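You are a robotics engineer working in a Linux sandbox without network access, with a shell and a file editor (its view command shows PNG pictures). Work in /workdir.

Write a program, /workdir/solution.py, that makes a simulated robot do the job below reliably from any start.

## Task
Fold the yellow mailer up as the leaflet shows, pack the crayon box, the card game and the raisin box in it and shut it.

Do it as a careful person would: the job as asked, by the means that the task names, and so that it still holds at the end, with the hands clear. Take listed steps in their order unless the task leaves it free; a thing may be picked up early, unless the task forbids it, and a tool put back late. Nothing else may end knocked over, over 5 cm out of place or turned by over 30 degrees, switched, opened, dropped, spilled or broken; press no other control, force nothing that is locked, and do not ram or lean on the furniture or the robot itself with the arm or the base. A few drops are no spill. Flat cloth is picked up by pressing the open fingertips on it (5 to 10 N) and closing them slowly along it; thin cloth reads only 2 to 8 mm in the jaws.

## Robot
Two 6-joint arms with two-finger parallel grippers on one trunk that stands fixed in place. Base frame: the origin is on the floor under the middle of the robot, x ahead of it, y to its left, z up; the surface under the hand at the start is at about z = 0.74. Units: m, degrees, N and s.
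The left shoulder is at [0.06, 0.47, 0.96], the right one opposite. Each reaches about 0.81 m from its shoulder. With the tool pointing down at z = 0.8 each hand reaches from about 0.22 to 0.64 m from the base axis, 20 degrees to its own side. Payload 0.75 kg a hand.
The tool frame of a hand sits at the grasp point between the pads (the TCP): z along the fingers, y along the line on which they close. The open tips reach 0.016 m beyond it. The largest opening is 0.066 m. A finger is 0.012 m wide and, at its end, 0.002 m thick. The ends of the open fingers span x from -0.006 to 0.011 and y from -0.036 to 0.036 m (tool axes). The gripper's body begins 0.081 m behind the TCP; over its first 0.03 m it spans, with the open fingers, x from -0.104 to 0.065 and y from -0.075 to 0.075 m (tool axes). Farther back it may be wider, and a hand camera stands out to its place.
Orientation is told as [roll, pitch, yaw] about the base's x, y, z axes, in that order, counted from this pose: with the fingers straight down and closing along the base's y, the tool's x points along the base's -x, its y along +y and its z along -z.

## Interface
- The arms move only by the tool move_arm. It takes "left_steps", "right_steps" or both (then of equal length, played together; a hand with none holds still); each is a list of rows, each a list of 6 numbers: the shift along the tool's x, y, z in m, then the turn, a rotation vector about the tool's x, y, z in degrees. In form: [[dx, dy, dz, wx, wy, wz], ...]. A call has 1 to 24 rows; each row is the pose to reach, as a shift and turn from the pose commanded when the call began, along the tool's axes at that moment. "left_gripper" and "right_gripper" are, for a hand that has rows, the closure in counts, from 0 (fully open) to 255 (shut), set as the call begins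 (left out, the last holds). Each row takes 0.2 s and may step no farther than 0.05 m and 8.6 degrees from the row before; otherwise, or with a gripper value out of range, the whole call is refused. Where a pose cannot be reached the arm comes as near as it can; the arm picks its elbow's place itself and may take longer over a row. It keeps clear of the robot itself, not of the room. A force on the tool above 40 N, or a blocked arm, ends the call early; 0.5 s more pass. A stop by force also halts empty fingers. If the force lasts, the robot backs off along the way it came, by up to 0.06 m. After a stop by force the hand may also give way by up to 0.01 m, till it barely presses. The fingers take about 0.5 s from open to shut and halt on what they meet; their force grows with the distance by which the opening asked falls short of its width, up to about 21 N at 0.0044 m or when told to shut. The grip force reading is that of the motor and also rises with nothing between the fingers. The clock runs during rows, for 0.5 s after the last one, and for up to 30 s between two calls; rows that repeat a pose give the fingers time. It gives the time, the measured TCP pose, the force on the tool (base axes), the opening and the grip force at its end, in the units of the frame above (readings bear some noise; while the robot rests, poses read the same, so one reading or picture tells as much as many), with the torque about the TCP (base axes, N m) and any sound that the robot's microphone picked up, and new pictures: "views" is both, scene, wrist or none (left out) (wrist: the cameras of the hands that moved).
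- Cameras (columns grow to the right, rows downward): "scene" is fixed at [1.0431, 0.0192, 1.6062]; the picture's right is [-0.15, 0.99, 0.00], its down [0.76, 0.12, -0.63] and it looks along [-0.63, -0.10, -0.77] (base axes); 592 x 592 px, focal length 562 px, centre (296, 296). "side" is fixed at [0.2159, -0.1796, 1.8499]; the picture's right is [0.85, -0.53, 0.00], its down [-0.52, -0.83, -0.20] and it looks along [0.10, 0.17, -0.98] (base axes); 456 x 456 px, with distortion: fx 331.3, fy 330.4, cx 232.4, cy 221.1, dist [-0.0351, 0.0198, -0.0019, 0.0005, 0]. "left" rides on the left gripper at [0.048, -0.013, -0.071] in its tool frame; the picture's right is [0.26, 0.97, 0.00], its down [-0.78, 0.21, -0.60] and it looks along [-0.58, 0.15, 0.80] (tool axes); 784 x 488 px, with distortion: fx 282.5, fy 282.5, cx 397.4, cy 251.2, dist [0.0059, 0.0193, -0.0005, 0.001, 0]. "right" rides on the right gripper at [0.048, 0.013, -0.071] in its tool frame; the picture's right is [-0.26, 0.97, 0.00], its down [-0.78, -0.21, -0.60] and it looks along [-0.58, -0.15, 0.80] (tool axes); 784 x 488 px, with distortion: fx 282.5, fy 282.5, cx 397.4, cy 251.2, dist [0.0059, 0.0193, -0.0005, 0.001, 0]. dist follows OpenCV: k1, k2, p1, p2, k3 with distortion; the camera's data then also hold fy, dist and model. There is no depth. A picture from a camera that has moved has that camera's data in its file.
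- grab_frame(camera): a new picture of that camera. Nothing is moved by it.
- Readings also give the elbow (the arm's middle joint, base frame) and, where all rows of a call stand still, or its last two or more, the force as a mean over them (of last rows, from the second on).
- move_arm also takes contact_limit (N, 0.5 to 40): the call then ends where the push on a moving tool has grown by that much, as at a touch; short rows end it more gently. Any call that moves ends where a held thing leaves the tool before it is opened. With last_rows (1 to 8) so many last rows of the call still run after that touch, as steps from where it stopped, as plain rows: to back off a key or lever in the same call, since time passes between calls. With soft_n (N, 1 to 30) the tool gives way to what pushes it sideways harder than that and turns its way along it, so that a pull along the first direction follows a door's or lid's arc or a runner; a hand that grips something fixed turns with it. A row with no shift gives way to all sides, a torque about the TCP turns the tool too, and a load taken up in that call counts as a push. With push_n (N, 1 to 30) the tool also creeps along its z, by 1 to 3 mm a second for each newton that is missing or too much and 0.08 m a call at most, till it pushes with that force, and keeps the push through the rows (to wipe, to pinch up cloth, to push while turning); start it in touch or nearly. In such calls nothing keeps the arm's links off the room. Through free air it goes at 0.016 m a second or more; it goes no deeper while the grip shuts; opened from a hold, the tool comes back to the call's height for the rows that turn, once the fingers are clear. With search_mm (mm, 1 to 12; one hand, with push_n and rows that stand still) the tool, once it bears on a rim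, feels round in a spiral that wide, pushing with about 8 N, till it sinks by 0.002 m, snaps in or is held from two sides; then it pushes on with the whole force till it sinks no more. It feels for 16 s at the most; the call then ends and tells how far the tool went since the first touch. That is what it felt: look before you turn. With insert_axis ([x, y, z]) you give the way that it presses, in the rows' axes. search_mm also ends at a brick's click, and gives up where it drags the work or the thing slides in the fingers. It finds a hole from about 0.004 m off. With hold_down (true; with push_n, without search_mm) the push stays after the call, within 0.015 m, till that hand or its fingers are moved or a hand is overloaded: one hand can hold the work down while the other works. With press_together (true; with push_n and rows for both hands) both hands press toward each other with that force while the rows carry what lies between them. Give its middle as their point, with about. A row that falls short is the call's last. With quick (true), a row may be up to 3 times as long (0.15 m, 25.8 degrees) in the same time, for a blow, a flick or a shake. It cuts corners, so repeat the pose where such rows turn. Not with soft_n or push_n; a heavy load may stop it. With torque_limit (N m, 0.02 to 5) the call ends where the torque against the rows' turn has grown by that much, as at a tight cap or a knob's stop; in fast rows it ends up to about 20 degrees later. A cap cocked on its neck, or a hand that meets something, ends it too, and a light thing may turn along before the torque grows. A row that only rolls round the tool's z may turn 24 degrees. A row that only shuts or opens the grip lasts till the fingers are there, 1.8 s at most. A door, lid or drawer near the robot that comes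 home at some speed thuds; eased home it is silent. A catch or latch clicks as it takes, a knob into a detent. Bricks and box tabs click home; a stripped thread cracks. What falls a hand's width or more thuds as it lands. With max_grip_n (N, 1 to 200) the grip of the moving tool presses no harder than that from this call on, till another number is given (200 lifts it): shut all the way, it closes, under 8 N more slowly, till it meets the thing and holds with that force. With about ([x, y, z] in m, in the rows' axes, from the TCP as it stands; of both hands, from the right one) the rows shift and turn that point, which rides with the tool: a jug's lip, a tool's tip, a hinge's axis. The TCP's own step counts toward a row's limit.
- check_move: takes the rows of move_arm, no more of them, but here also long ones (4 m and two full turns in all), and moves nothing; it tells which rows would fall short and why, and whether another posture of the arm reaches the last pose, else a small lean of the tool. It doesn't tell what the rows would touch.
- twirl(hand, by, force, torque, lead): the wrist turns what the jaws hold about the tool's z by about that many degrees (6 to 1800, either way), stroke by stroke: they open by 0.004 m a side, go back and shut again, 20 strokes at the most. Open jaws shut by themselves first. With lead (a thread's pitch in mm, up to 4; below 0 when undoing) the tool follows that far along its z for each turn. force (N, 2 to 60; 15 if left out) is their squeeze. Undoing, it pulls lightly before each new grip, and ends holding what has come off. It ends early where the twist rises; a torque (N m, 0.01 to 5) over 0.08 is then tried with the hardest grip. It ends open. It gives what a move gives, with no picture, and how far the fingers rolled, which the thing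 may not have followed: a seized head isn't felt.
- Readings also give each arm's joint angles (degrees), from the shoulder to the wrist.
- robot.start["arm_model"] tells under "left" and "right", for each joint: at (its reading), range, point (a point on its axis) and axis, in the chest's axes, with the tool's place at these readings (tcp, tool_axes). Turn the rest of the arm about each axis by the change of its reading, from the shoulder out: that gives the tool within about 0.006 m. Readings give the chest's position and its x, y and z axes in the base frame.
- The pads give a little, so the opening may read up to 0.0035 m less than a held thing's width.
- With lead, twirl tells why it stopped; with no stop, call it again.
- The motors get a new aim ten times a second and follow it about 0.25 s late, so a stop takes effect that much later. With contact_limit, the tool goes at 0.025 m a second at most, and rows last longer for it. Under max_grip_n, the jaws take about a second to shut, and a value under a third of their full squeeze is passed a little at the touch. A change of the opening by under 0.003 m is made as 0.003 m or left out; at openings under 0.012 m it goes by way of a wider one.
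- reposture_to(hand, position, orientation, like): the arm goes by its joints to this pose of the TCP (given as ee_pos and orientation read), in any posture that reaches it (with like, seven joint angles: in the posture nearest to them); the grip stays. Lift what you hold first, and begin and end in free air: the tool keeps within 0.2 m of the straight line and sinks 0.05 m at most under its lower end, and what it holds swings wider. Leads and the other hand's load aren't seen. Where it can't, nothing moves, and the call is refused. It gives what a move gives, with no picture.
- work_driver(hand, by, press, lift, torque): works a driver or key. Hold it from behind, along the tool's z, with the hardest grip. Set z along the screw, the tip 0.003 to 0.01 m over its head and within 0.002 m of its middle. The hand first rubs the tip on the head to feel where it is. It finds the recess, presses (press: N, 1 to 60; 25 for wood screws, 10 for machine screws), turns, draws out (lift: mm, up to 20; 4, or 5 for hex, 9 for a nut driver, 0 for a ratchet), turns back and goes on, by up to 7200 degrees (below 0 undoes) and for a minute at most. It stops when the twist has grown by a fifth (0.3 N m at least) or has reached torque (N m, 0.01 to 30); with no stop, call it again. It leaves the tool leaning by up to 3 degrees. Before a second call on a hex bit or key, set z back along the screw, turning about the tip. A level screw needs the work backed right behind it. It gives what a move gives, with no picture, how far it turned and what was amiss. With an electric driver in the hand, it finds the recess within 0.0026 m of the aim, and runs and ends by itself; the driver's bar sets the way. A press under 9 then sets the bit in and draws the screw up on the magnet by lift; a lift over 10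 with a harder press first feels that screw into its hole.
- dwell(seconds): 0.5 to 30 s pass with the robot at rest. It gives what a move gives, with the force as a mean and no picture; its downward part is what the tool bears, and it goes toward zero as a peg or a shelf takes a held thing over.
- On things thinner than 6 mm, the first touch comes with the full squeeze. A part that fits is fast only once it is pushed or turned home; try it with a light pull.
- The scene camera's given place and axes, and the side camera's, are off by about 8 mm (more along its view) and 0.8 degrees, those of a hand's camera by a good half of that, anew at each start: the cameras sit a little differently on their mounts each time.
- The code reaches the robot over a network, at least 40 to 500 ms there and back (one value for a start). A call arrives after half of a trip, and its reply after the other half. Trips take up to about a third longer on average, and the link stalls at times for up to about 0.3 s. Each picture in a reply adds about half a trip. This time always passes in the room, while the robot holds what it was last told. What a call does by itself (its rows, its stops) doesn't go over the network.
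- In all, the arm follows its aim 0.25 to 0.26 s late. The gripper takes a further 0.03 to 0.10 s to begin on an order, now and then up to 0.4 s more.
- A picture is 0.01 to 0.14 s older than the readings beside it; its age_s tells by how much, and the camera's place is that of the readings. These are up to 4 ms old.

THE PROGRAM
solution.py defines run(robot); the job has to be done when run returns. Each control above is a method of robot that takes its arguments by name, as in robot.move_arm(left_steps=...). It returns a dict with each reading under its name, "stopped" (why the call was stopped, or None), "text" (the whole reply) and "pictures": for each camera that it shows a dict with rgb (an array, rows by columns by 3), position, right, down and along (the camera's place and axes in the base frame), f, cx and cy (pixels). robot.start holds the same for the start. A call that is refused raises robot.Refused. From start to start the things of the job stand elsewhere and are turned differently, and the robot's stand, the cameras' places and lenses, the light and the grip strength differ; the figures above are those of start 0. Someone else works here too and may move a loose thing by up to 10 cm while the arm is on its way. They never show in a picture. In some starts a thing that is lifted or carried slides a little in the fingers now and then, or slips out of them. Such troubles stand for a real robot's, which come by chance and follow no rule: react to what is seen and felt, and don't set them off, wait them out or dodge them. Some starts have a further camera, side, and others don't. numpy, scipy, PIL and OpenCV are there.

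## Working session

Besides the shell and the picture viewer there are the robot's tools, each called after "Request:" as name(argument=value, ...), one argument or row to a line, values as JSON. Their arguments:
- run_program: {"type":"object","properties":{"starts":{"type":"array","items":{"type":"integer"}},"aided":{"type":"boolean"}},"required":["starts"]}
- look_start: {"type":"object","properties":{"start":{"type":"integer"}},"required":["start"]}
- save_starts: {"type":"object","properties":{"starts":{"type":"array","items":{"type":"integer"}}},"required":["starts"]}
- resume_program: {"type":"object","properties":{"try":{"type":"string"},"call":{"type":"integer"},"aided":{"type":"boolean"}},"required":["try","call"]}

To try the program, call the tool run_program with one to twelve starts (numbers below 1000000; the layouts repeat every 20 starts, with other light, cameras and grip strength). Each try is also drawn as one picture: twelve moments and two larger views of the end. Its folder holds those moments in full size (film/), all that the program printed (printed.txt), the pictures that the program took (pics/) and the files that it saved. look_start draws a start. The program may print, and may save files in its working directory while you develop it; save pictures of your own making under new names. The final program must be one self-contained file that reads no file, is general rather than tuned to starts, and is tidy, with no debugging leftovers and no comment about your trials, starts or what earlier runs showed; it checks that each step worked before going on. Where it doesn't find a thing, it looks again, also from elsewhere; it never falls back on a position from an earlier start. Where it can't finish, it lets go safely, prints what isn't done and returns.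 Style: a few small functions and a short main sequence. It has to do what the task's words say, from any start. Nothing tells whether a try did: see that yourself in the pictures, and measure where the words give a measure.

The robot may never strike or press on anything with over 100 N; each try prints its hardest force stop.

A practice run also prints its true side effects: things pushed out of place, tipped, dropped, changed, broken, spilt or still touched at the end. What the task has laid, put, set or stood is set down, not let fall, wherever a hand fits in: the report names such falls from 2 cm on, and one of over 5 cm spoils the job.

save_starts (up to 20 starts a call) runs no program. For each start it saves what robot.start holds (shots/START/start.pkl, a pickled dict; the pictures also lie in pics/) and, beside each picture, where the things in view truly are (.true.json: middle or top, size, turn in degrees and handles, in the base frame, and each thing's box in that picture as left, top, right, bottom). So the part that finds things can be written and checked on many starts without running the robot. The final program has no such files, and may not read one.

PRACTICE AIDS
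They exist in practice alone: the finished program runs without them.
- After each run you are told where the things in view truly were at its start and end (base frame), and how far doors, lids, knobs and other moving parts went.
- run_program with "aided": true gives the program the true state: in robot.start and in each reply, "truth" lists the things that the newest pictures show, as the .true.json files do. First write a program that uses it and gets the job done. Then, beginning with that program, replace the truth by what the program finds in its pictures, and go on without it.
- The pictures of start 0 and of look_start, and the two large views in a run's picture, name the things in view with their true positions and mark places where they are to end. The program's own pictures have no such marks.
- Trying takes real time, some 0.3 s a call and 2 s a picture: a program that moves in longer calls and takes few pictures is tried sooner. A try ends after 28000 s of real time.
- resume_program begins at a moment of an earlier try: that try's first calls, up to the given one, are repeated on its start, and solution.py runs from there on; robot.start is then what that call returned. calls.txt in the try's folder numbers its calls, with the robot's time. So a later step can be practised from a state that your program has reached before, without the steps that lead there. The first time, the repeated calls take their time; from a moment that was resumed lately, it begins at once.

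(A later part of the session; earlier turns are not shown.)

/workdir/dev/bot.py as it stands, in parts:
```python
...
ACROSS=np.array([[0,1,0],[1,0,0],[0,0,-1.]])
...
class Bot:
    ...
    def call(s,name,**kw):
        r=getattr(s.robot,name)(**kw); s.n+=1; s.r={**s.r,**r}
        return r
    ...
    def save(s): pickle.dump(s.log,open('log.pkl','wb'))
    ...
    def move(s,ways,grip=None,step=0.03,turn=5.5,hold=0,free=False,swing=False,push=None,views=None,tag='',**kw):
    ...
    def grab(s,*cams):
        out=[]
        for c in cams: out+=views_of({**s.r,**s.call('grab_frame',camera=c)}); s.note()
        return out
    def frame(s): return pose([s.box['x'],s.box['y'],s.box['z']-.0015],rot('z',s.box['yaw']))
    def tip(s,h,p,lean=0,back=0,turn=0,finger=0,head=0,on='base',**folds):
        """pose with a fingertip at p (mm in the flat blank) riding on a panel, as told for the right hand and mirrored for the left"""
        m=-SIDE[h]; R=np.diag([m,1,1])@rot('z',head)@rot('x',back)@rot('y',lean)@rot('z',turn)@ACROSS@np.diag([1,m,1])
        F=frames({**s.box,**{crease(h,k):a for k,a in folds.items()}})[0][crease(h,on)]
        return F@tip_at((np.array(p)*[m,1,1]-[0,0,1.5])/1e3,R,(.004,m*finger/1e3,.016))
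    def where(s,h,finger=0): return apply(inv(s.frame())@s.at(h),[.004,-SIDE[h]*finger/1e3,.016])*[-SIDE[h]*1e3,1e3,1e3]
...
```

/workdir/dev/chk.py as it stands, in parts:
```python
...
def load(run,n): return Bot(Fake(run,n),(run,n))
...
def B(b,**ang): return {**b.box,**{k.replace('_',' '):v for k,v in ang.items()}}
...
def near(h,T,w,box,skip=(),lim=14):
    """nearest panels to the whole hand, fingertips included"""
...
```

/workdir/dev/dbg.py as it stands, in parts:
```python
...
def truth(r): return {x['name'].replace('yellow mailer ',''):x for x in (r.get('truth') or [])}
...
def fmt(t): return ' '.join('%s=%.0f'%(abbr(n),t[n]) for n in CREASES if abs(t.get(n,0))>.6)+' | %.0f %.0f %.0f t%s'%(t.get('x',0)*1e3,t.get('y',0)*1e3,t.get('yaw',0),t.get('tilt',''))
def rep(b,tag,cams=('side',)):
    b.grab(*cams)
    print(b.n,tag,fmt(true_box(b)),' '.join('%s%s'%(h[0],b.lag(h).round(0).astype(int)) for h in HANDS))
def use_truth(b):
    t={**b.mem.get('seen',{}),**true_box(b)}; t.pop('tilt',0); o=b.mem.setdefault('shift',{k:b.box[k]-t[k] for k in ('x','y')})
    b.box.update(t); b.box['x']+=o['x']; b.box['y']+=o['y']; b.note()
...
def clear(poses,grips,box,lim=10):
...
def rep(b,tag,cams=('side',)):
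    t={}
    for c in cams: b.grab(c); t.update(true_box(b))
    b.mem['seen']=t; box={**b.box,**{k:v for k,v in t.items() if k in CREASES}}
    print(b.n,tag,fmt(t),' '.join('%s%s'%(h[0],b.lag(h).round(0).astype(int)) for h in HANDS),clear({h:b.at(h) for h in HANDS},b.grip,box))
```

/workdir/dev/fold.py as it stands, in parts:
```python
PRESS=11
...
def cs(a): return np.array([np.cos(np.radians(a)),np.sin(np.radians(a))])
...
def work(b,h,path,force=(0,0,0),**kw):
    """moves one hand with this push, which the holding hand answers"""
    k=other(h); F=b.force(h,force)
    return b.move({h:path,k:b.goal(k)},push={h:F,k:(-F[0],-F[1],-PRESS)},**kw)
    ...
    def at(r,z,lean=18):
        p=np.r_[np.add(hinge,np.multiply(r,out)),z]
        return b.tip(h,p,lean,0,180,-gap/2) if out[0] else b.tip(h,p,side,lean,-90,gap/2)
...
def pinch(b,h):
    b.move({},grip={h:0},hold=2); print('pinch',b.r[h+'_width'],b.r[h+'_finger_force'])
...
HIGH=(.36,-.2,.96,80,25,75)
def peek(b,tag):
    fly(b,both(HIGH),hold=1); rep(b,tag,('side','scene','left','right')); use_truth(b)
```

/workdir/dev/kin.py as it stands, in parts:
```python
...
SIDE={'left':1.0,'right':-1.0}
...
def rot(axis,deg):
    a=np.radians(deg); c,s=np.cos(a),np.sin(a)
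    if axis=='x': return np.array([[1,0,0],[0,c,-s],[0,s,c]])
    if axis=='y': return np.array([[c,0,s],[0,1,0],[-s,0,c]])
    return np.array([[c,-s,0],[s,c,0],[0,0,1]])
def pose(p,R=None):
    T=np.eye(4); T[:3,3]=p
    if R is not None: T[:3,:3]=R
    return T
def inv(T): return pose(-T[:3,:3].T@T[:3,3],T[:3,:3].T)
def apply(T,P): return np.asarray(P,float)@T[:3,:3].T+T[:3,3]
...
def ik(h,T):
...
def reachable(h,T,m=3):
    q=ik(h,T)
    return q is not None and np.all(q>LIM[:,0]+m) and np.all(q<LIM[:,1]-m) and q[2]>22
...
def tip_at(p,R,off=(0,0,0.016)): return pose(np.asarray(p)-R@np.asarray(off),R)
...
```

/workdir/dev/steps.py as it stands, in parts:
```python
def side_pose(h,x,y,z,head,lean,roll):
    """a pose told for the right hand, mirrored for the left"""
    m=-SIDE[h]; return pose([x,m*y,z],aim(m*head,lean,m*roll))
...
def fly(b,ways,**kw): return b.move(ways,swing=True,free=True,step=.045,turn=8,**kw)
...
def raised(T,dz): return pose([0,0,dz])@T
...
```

```bash
cd /workdir; ls runs/062_start16/pics | tail -8; ls runs/062_start16; dev/mont 2 1 $(ls runs/062_start16/pics/*.png | tail -4); cat dev/lib.py; python3 -c "
import pickle
t=pickle.load(open('dev/truth.pkl','rb')); print(type(t)); print(t[16])"
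```

```text
441_side.json
441_side.png
442_scene.json
442_scene.png
443_left.json
443_left.png
444_right.json
444_right.png
calls.txt
film
film.png
log.pkl
pics
printed.txt
solution.py
for f in 'kin vis find bot dbg steps fold roll'.split(): exec(open('/workdir/dev/%s.py'%f).read())
<class 'dict'>
{'yellow mailer': {'name': 'yellow mailer', 'centre': [0.35, 0.145, 0.741], 'size': [0.196, 0.113, 0.003], 'yaw': 146.0, 'tilt': 0, 'foot_top_z': [0.74, 0.743], 'box': [254, -2, 465, 167]}, 'crayon box': {'name': 'crayon box', 'centre': [0.357, 0.363, 0.748], 'size': [0.092, 0.05, 0.017], 'yaw': -25.0, 'tilt': 0, 'foot_top_z': [0.74, 0.757], 'box': [492, 75, 592, 174]}, 'yellow mailer inside': {'name': 'yellow mailer inside', 'top': [0.348, 0.142, 0.743], 'size': [0.152, 0.086], 'yaw': 146.0}, 'card game': {'name': 'card game', 'centre': [0.551, -0.341, 0.749], 'size': [0.085, 0.054, 0.018], 'yaw': -67.0, 'tilt': 0, 'foot_top_z': [0.74, 0.758]}, 'raisin box': {'name': 'raisin box', 'centre': [0.368, -0.368, 0.749], 'size': [0.062, 0.044, 0.018], 'yaw': 21.0, 'tilt': 0, 'foot_top_z': [0.74, 0.758]}, 'yellow mailer front wall': {'name': 'yellow mailer front wall', 'centre': [0.4, 0.219, 0.741], 'moves': 'turns', 'axis': [0.83, -0.56, 0.0], 'pivot': [0.382, 0.192, 0.741], 'now': 0.0, 'shut_open': [90.0, 0.0], 'box': [337, 40, 495, 200]}, 'yellow mailer left lid wing': {'name': 'yellow mailer left lid wing', 'centre': [0.344, -0.064, 0.741], 'handles': [[0.358, -0.086, 0.741]], 'moves': 'turns', 'axis': [-0.56, -0.83, 0.0], 'pivot': [0.325, -0.049, 0.741], 'now': 0.0, 'shut_open': [90.0, 0.0], 'box': [85, -14, 199, 31]}, 'yellow mailer right front ear': {'name': 'yellow mailer right front ear', 'centre': [0.299, 0.284, 0.741], 'handles': [[0.281, 0.292, 0.741]], 'moves': 'turns',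 'axis': [0.56, 0.83, 0.0], 'pivot': [0.321, 0.272, 0.741], 'now': -0.0, 'shut_open': [90.0, 0.0], 'box': [463, -1, 532, 94]}, 'yellow mailer right outer wall': {'name': 'yellow mailer right outer wall', 'centre': [0.241, 0.218, 0.741], 'moves': 'turns', 'axis': [0.56, 0.83, 0.0], 'pivot': [0.268, 0.199, 0.741], 'now': -0.0, 'shut_open': [90.0, 0.0], 'box': [443, -2, 505, 38]}, 'yellow mailer left front ear': {'name': 'yellow mailer left front ear', 'centre': [0.499, 0.151, 0.741], 'handles': [[0.513, 0.137, 0.741]], 'moves': 'turns', 'axis': [-0.56, -0.83, 0.0], 'pivot': [0.479, 0.167, 0.741], 'now': -0.0, 'shut_open': [90.0, 0.0], 'box': [315, 167, 371, 214]}, 'yellow mailer back wall': {'name': 'yellow mailer back wall', 'centre': [0.301, 0.071, 0.741], 'moves': 'turns', 'axis': [-0.83, 0.56, 0.0], 'pivot': [0.319, 0.098, 0.741], 'now': -0.0, 'shut_open': [90.0, 0.0], 'box': [196, -5, 322, 89]}, 'yellow mailer tuck flap': {'name': 'yellow mailer tuck flap', 'centre': [0.206, -0.072, 0.741], 'handles': [[0.194, -0.089, 0.741]], 'moves': 'turns', 'axis': [-0.83, 0.56, 0.0], 'pivot': [0.222, -0.047, 0.741], 'now': -0.0, 'shut_open': [90.0, 0.0]}, 'yellow mailer left outer wall': {'name': 'yellow mailer left outer wall', 'centre': [0.459, 0.072, 0.741], 'moves': 'turns', 'axis': [-0.56, -0.83, 0.0], 'pivot': [0.432, 0.09, 0.741], 'now': -0.0, 'shut_open': [90.0, 0.0], 'box': [224, 89, 335, 184]}, 'yellow mailer right wall top': {'name': 'yellow mailer right wall top', 'centre': [0.211, 0.238, 0.741], 'moves': 'turns', 'axis': [0.56, 0.83, 0.0], 'pivot': [0.214, 0.236, 0.741], 'now': -0.0, 'shut_open': [90.0, 0.0]}, 'yellow mailer lid': {'name': 'yellow mailer lid', 'centre': [0.252, -0.002, 0.741], 'moves': 'turns', 'axis': [-0.83, 0.56, 0.0], 'pivot': [0.283, 0.044, 0.741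], 'now': -0.0, 'shut_open': [90.0, 0.0], 'box': [176, -6, 216, 21]}, 'yellow mailer right back ear': {'name': 'yellow mailer right back ear', 'centre': [0.202, 0.139, 0.741], 'handles': [[0.188, 0.153, 0.741]], 'moves': 'turns', 'axis': [0.56, 0.83, 0.0], 'pivot': [0.221, 0.123, 0.741], 'now': 0.0, 'shut_open': [90.0, 0.0]}}
```

View /workdir/v/a.png

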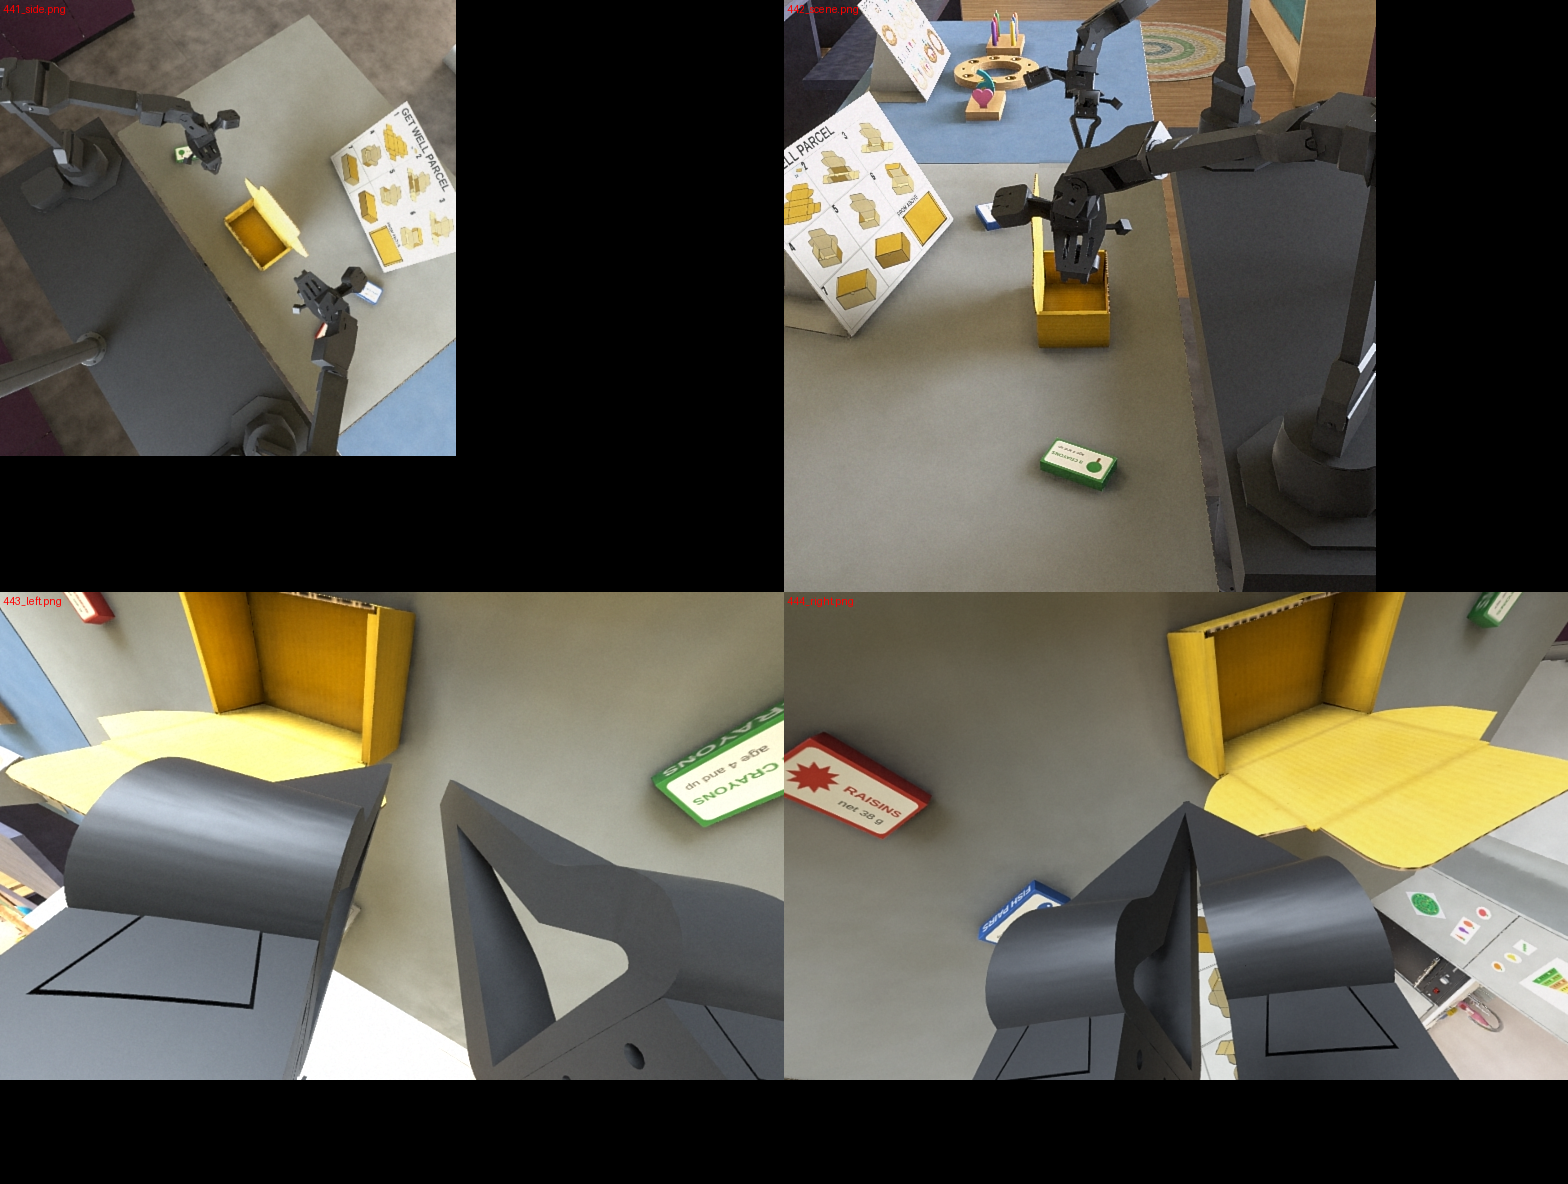

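```bash
cd /workdir/dev; cat > pack.py <<'EOF'
SIZE={'crayon box':(92,50,17),'card game':(85,54,18),'raisin box':(62,44,18)}
TILT=17
def holding(x,y,z,yaw,tilt=TILT):
    """the hand's pose round a carton that lies at this place, its length along the tool's x"""
    return tip_at((x,y,z+.007),rot('z',yaw-90)@rot('x',tilt)@ACROSS,(.0025,0,.016))
def seat(b,u,v,z): return holding(*apply(b.frame(),np.array([u,v,z])/1e3),b.box['yaw']+90)
def take(b,h,name,item):
    z=b.box['z']-.0015; options=[holding(item['x'],item['y'],z,item['yaw']+a) for a in (0,180)]
    options=[T for T in options if reachable(h,T) and reachable(h,raised(T,.1))]
    T=min(options,key=lambda T:abs(ik(h,T)[5]))
    fly(b,{h:raised(T,.1)},grip={h:.066}); b.move({h:raised(T,.03)},hold=1,free=True); rep(b,'above',(h,))
    b.move({h:T},step=.012,hold=1)
    b.move({},grip={h:0},hold=5,max_grip_n=8); print('width',b.r[h+'_width'],b.r[h+'_finger_force'])
    b.move({h:raised(T,.09)},step=.02,hold=1); print('width',b.r[h+'_width'],b.r[h+'_finger_force']); rep(b,'lifted',(h,))
def put(b,h,name,u,z):
    s=-SIDE[h]
    fly(b,{h:seat(b,s*210,-20,90)})
    b.move({h:[seat(b,u,-15,85),seat(b,u,2,75)]},hold=1,free=True); rep(b,'over',(h,'side'))
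    b.move({h:[seat(b,u,4,z+12),seat(b,u,4,z-2)]},step=.012,hold=1); rep(b,'down',(h,'side'))
    b.move({},grip={h:SIZE[name][1]/1e3+.007},hold=3)
    b.move({h:[seat(b,u,4,z+30),seat(b,u,-5,85),seat(b,s*190,-20,110)]},step=.025); rep(b,'left',('side',))
    t=truth(b.r).get(name); print(t and (apply(inv(b.frame()),t['centre'])*1e3,t['yaw'],t['tilt']))
def true_item(b,name):
    for c in ('side','scene','left','right'):
        b.grab(c); t=truth(b.r).get(name)
        if t: return dict(x=t['centre'][0]+b.mem['shift']['x'],y=t['centre'][1]+b.mem['shift']['y'],yaw=t['yaw'])
EOF
sed -i 's/roll.py "\$@"/roll.py pack.py "$@"/' mk; sed -i "s/fold roll'/fold roll pack'/" lib.py
cat > t.py <<'EOF'
exec(open('chk.py').read())
b=load('062_start16',388); print(fmt(b.box),b.mem['shift'],b.box['z'])
for h,u in (('left',-33),('right',33)):
    for z,v in ((3,4),(21,4),(75,2),(85,-15)):
        print(h,z,near(h,seat(b,u,v,z),.060,b.box))
    print(near(h,seat(b,-SIDE[h]*210,-20,90),.06,b.box))
EOF
python3 t.py
```

```text
front=88 back=90 lid=-1 LFE=90 LBE=89 LO=90 LT=82 LI=98 RFE=90 RBE=90 RW=-1 RO=90 RT=80 RI=99 | 373 -4 -89 t {'x': np.float64(-0.0006946421396800684), 'y': np.float64(-0.0008173166871600634)} 0.740972016967469
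left 3 [-60  47  77  20  49 107] room 62 tips~base:6 fing~front:13 fing~LFE:8 fing~LO:12 fing~LT:6 fing~LI:5
left 21 [-60  45  77  19  51 107] room 67 fing~LT:12 fing~LI:10
left 75 [-61  39  76  18  58 110] room 85 
left 85 [-62  37  78  18  58 108] room 80 
[-50  12 119  21  40 114] room 79 
right 3 [  60   45   80  -20   47 -109] room 63 tips~base:6 fing~front:13 fing~RFE:9 fing~RO:12 fing~RT:6 fing~RI:5
right 21 [  60   43   80  -19   49 -110] room 68 fing~RT:12 fing~RI:10
right 75 [  60   38   79  -18   56 -112] room 86 
right 85 [  62   35   81  -18   56 -110] room 80 
[  48   12  120  -20   38 -119] room 83 
```

```bash
cd /workdir/dev; cat > e1.py <<'EOF'
def run(robot):
    b=Bot(robot,('062_start16',388))
    try:
        for name,h,u,z in (('crayon box','left',-34,3),('card game','right',32,3),('raisin box','right',28,21)):
            take(b,h,name,true_item(b,name)); put(b,h,name,u,z); fly(b,{h:side_pose(h,*HIGH)})
        peek(b,'packed')
    finally: b.save()
EOF
./mk e1.py
```

```text
(no output)
```

Request:
resume_program(
  try="062_start16",
  call=388,
  aided=true,
)

```text
start 16: the program ran to its end; ended at 769 s after 63 calls; force stops 0; side effects: none; picture: runs/063_start16/film.png
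truly, at the start (base frame, m): yellow mailer middle [0.35, 0.145, 0.741], turned 146.0 degrees; crayon box middle [0.357, 0.363, 0.748], turned -25.0 degrees; yellow mailer inside top [0.348, 0.142, 0.743], turned 146.0 degrees; card game middle [0.551, -0.341, 0.749], turned -67.0 degrees; raisin box middle [0.368, -0.368, 0.749], turned 21.0 degrees; yellow mailer front wall middle [0.4, 0.219, 0.741], turned to 0.0 degrees (shut 90.0, open 0.0); yellow mailer left lid wing middle [0.344, -0.064, 0.741], turned to 0.0 degrees (shut 90.0, open 0.0); yellow mailer right front ear middle [0.299, 0.284, 0.741], turned to -0.0 degrees (shut 90.0, open 0.0); yellow mailer right outer wall middle [0.241, 0.218, 0.741], turned to -0.0 degrees (shut 90.0, open 0.0); yellow mailer left front ear middle [0.499, 0.151, 0.741], turned to -0.0 degrees (shut 90.0, open 0.0); yellow mailer back wall middle [0.301, 0.071, 0.741], turned to -0.0 degrees (shut 90.0, open 0.0); yellow mailer tuck flap middle [0.206, -0.072, 0.741], turned to -0.0 degrees (shut 90.0, open 0.0); yellow mailer left outer wall middle [0.459, 0.072, 0.741], turned to -0.0 degrees (shut 90.0, open 0.0); yellow mailer right wall top middle [0.211, 0.238, 0.741], turned to -0.0 degrees (shut 90.0, open 0.0); yellow mailer lid middle [0.252, -0.002, 0.741], turned to -0.0 degrees (shut 90.0, open 0.0); yellow mailer right back ear middle [0.202, 0.139, 0.741], turned to 0.0 degrees (shut 90.0, open 0.0)
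truly, at the end (base frame, m): yellow mailer middle [0.374, -0.003, 0.741], turned -89.0 degrees; crayon box middle [0.378, 0.031, 0.751], turned -179.0 degrees; yellow mailer inside top [0.378, -0.003, 0.743], turned -89.0 degrees; card game middle [0.373, -0.034, 0.752], turned -179.0 degrees; raisin box middle [0.379, -0.03, 0.77], turned -179.0 degrees; yellow mailer right lid wing middle [0.435, -0.112, 0.862], turned to -1.4 degrees (shut 90.0, open 0.0); yellow mailer left lid wing middle [0.429, 0.11, 0.862], turned to 0.0 degrees (shut 90.0, open 0.0); yellow mailer right wall top middle [0.376, -0.098, 0.807], turned to 80.5 degrees (shut 90.0, open 0.0); yellow mailer left wall top middle [0.372, 0.093, 0.807], turned to 81.5 degrees (shut 90.0, open 0.0); yellow mailer right outer wall middle [0.377, -0.101, 0.774], turned to 89.6 degrees (shut 90.0, open 0.0); yellow mailer tuck flap middle [0.433, -0.001, 0.945], turned to 0.0 degrees (shut 90.0, open 0.0); yellow mailer right inner wall middle [0.376, -0.094, 0.776], turned to 98.8 degrees (shut 90.0, open 0.0); yellow mailer right front ear middle [0.345, -0.098, 0.773], turned to 89.5 degrees (shut 90.0, open 0.0); yellow mailer left outer wall middle [0.372, 0.096, 0.774], turned to 89.6 degrees (shut 90.0, open 0.0); yellow mailer left inner wall middle [0.372, 0.089, 0.776], turned to 97.8 degrees (shut 90.0, open 0.0); yellow mailer right back ear middle [0.408, -0.097, 0.773], turned to 89.5 degrees (shut 90.0, open 0.0)
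truly, parts that move: yellow mailer front wall turns from 90 (shut) to 0 (open) degrees: 0 at the start, 0 to 89.3 on the way, 89.3 at the end; yellow mailer left lid wing turns from 90 (shut) to 0 (open) degrees: 0 at the start, 0 to 0 on the way, 0 at the end; yellow mailer right front ear turns from 90 (shut) to 0 (open) degrees: -0 at the start, -0 to 89.5 on the way, 89.5 at the end; yellow mailer right outer wall turns from 90 (shut) to 0 (open) degrees: -0 at the start, -0 to 89.6 on the way, 89.6 at the end; yellow mailer left front ear turns from 90 (shut) to 0 (open) degrees: -0 at the start, -0 to 92.7 on the way, 89.5 at the end; yellow mailer back wall turns from 90 (shut) to 0 (open) degrees: -0 at the start, -0 to 90 on the way, 89.8 at the end; yellow mailer tuck flap turns from 90 (shut) to 0 (open) degrees: -0 at the start, -0 to -0 on the way, 0 at the end; yellow mailer left outer wall turns from 90 (shut) to 0 (open) degrees: -0 at the start, -0 to 90.5 on the way, 89.6 at the end
392 above lid=-1 LBE=90 LO=90 LT=82 LI=98 RW=-1 RO=90 RT=80 RI=99 | 374 -3 -89 t0 l[0 0 0] r[-1  1  0] 
width 0.0495 9.3
width 0.0495 8.8
396 lifted front=89 back=90 lid=-1 LO=90 LT=82 RW=-1 RO=90 RT=80 RI=99 | 374 -3 -89 t0 l[-2 -1  0] r[-1  1  0] 
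400 over front=89 back=90 lid=-1 LBE=90 LO=90 LT=82 LI=98 RT=80 RI=99 | 374 -3 -89 t0 l[1 0 0] r[-1  1  0] 
403 down front=89 back=90 lid=-1 LBE=90 LO=90 LT=82 LI=98 RFE=90 RBE=90 RO=90 RI=99 | 374 -3 -89 t0 l[-1  0  4] r[-1  1  0] 
406 left lid=-1 LBE=90 LO=90 LT=82 LI=98 RW=-1 RO=90 RT=80 RI=99 | 374 -3 -89 t0 l[-1  1  1] r[-1  1  0] 
(array([-34.7301,   5.3016,  11.528 ]), -179.0, 0)
411 above front=89 back=90 lid=-1 LO=90 LT=82 LI=98 RBE=90 RW=-1 | 374 -3 -89 t0 l[-1 -1 -2] r[-1  2  2] 
width 0.0535 8.1
width 0.0535 8.3
415 lifted front=89 back=90 lid=-1 LO=90 LT=82 LI=98 RBE=90 RW=-1 | 374 -3 -89 t0 l[-1 -1 -2] r[ 0 -1 -3] 
420 over front=89 back=90 lid=-1 LT=82 RFE=90 RBE=90 RW=-1 RO=90 RT=80 RI=99 | 374 -3 -89 t0 l[-1 -1 -2] r[1 0 0] 
423 down front=89 back=90 lid=-1 LBE=90 LO=90 LT=82 LI=98 RFE=90 RBE=90 RT=80 RI=99 | 374 -3 -89 t0 l[-1 -1 -2] r[ 0 -1  3] 
426 left lid=-1 LO=90 LT=82 LI=98 RFE=90 RBE=90 RW=-1 RT=80 RI=99 | 374 -3 -89 t0 l[-1 -1 -2] r[-1  1  1] 
(array([31.1726, -0.8495, 12.528 ]), -179.0, 0)
431 above lid=-1 LO=90 LT=82 LI=98 RFE=90 RBE=90 RW=-1 RT=80 RI=99 | 374 -3 -89 t0 l[-1 -1 -2] r[-1  1  0] 
width 0.0432 5.6
width 0.0432 5.8
435 lifted front=89 lid=-1 LO=90 LT=82 LI=98 RFE=90 RBE=90 RW=-1 RT=80 | 374 -3 -89 t0 l[-1 -1 -2] r[0 0 0] 
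439 over front=89 back=90 lid=-1 LT=82 RFE=90 RBE=90 RW=-1 RO=90 RT=80 RI=99 | 374 -3 -89 t0 l[-1 -1 -2] r[2 1 0] 
442 down front=89 back=90 lid=-1 LO=90 LT=82 LI=98 RFE=90 RBE=90 RO=90 RT=80 RI=99 | 374 -3 -89 t0 l[-1 -1 -1] r[-1  0  3] 
445 left front=89 lid=-1 LO=90 LT=82 RFE=90 RBE=90 RW=-1 RO=90 RT=80 RI=99 | 374 -3 -89 t0 l[-1 -1 -1] r[-2  0  0] 
(array([26.2781,  5.2368, 30.528 ]), -179.0, 0)
451 packed LO=90 LT=82 LI=98 RFE=90 RBE=90 RW=-1 RO=90 RT=80 RI=99 | 374 -3 -89 t0 l[0 0 0] r[ 0  1 -1]
```

```bash
cd /workdir
cd dev; cat > shut.py <<'EOF'
def spot(b,h,p,on,**folds): return apply(inv(b.frame())@b.tip(h,p,on=on,**folds),[.004,0,.016])*[-SIDE[h]*1e3,1e3,1e3]
def steady_pose(b,h): return b.tip(h,(95,-12,68),30,15,180)
def steady(b,h):
    """holds the tray down by the top of a side wall"""
    T=steady_pose(b,h); out=b.tip(h,(125,-25,110),30,15,180)
    fly(b,{h:out},grip={h:0},max_grip_n=200); b.move({h:raised(T,.012)},hold=1,free=True)
    b.move({h:raised(T,-.002)},step=.007,hold=1); print('steady',b.where(h))
    b.move({h:b.at(h)},hold=1,push={h:(0,0,-PRESS)}); print('steady',b.where(h))
def tuck_grip(b,h,slant=25,turn=180): return lambda a,u=55:b.tip(h,(u,250+(u-55)*np.tan(np.radians(slant)),1.5),90,0,turn,0,slant,'tuck',tuck=a)
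def wing_push(b,h,turn=90): return lambda a,off=2:b.tip(h,spot(b,h,(130,185,-off),'wing',wing=a),65,0,turn,head=22-.27*a)
def fork(b,h,lid,tuck,tilt,gap,r=44,u=30,turn=-90):
    """the open hand over the lid's corner, its front fingertip on the tuck flap"""
    return b.tip(h,spot(b,h,(u,231+r,0),'tuck',lid=lid,tuck=tuck),15,tilt,turn,np.sign(-turn)*gap/2)
EOF
sed -i 's/pack.py "\$@"/pack.py shut.py "$@"/' mk; sed -i "s/roll pack'/roll pack shut'/" lib.py
cat > t.py <<'EOF'
exec(open('chk.py').read())
b=load('063_start16',451); print(fmt(b.box))
h='right'
print('steady',near(h,steady_pose(b,h),0,b.box)); print('steady',near(h,steady_pose(b,h),0,B(b,right_wing=92,lid=60,tuck=108)))
for slant in (0,25,40):
  for turn in (0,180):
    print('slant',slant,turn)
    for a in (0,40,80,115): print('  ',a,near(h,tuck_grip(b,h,slant,turn)(a),.003,B(b,tuck=a),skip=('tuck',)))
for turn in (90,-90):
    for a in (0,40,80,120,160): print('wing',turn,a,near(h,wing_push(b,h,turn)(a),0,B(b,tuck=62,right_wing=a)))
for turn in (90,-90):
    for l,t,k,g in ((0,62,0,60),(25,88,5,56),(50,108,15,54),(62,110,22,54)):
        T=fork(b,h,l,t,k,g,turn=turn); print('fork',turn,l,t,near(h,T,g/1e3,B(b,tuck=t,lid=l,right_wing=92)),[ (apply(inv(b.frame())@T,[.004,s*g/2e3,.016])*1e3).round() for s in (1,-1)])
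EOF
python3 t.py
```

```text
front=88 back=90 lid=-1 LFE=90 LBE=89 LO=90 LT=82 LI=98 RFE=90 RBE=90 RW=-1 RO=90 RT=80 RI=99 | 373 -4 -89 t
steady [ 45  23 116  50  15  -5] room 114 tips~RFE:7 tips~RO:2 tips~RT:-1 tips~RI:1
steady [ 45  23 116  50  15  -5] room 114 tips~lid:14 tips~RFE:7 tips~RW:6 tips~RO:2 tips~RT:-1 tips~RI:1
slant 0 0
   0 [ 28  38 102 111  73  38] room 195 fing~lid:0 fing~RW:2
   40 [ 28  37 104 112  74  -3] room 186 fing~lid:-0 fing~RW:0
   80 [ 28  38 105 113  74 -45] room 197 fing~lid:0 fing~RW:1
   115 [ 28  40 105 113  74 -81] room 191 tips~lid:0 fing~RW:-0
slant 0 180
   0 [  28   37  102  111   73 -141] room 198 fing~lid:6 cam~RW:0
   40 [ 28  36 105 112  73 177] room 184 fing~lid:5 cam~RW:0
   80 [ 29  37 107 113  74 134] room 156 fing~lid:4 fing~RW:-0
   115 [ 29  39 106 114  75  97] room 144 fing~lid:-0 fing~RW:0
slant 25 0
   0 [30 28 98 83 54 64] room 215 tips~lid:13
   40 [ 35  22 114 116  42   0] room 179 tips~lid:12
   80 [ 38  28 122 147  59 -64] room 131 tips~lid:10 fing~RW:12
   115 [  37   40  118  150   81 -101] room 120 tips~lid:5 fing~RW:4
slant 25 180
   0 [  30   27   97   83   53 -114] room 219 
   40 [  35   21  114  116   42 -180] room 179 
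   80 [ 39  28 122 148  59 116] room 125 tips~lid:13 cam~RW:12
   115 [ 38  40 119 151  81  78] room 95 tips~lid:9 cam~RW:5
slant 40 0
   0 [33 26 91 59 50 88] room 230 
   40 [ 41  16 114 113  21   7] room 179 
   80 [ 47  25 125 175  53 -79] room 103 tips~lid:13
   115 [  46   43  120  173   88 -106] room 68 tips~lid:10 tips~RW:12 rail~RO:9 rail~RT:10
slant 40 180
   0 [ 33  25  90  58  51 -90] room 234 
   40 [  42   16  114  112   20 -171] room 179 
   80 [ 49  25 125 176  53 101] room 101 tips~lid:13
   115 [ 47  43 120 174  88  73] room 62 tips~lid:10 rail~RFE:11 rail~RO:4 rail~RT:5 rail~RI:11
wing 90 0 [19 42 87 68 78 53] room 102 tips~RW:-0
wing 90 40 [ 21  33 104  79  66  47] room 187 tips~RW:0
wing 90 80 [ 27  28 114  94  55  42] room 150 tips~RW:0
wing 90 120 [ 34  27 118 111  45  37] room 134 tips~RW:0
wing 90 160 [ 39  27 116 129  37  30] room 135 tips~lid:14 fing~tuck:13 tips~RW:1
wing -90 0 [  19   41   87   68   78 -126] room 109 tips~RW:-0
wing -90 40 [  22   32  104   78   66 -132] room 188 tips~RW:0
wing -90 80 [  27   27  114   93   55 -136] room 152 tips~RW:0
wing -90 120 [  34   26  117  110   44 -141] room 137 tips~RW:0
wing -90 160 [  40   27  115  128   35 -148] room 139 tips~lid:13 fing~tuck:6 tips~RW:1
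fork 90 0 62 [ 46  36  58  11  75 133] room 243 tips~tuck:-1 [array([ 30.,  79., 198.]), array([ 30.,  19., 198.])]
fork 90 25 88 [ 52  28  81   7  56 137] room 174 tips~lid:7 tips~tuck:-1 [array([ 30.,  25., 155.]), array([ 30., -31., 150.])]
fork 90 50 108 [ 57  27  94  -6  38 148] room 113 tips~lid:0 tips~tuck:-1 [array([ 30.,   7., 111.]), array([ 30., -45.,  97.])]
fork 90 62 110 [ 60  28  99 -21  30 162] room 87 tips~front:11 tips~lid:-1 tips~tuck:-1 [array([30.,  3., 95.]), array([ 30., -47.,  75.])]
fork -90 0 62 [ 47  37  55  11  77 -46] room 244 tips~tuck:-1 [array([ 30.,  19., 198.]), array([ 30.,  79., 198.])]
fork -90 25 88 [ 53  29  79   6  57 -42] room 175 tips~lid:7 tips~tuck:-1 [array([ 30., -31., 150.]), array([ 30.,  25., 155.])]
fork -90 50 108 [ 58  28  92  -6  39 -31] room 114 tips~lid:0 tips~tuck:-1 [array([ 30., -45.,  97.]), array([ 30.,   7., 111.])]
fork -90 62 110 [ 61  28  98 -21  31 -18] room 87 tips~front:11 tips~lid:-1 tips~tuck:-1 [array([ 30., -47.,  75.]), array([30.,  3., 95.])]
```

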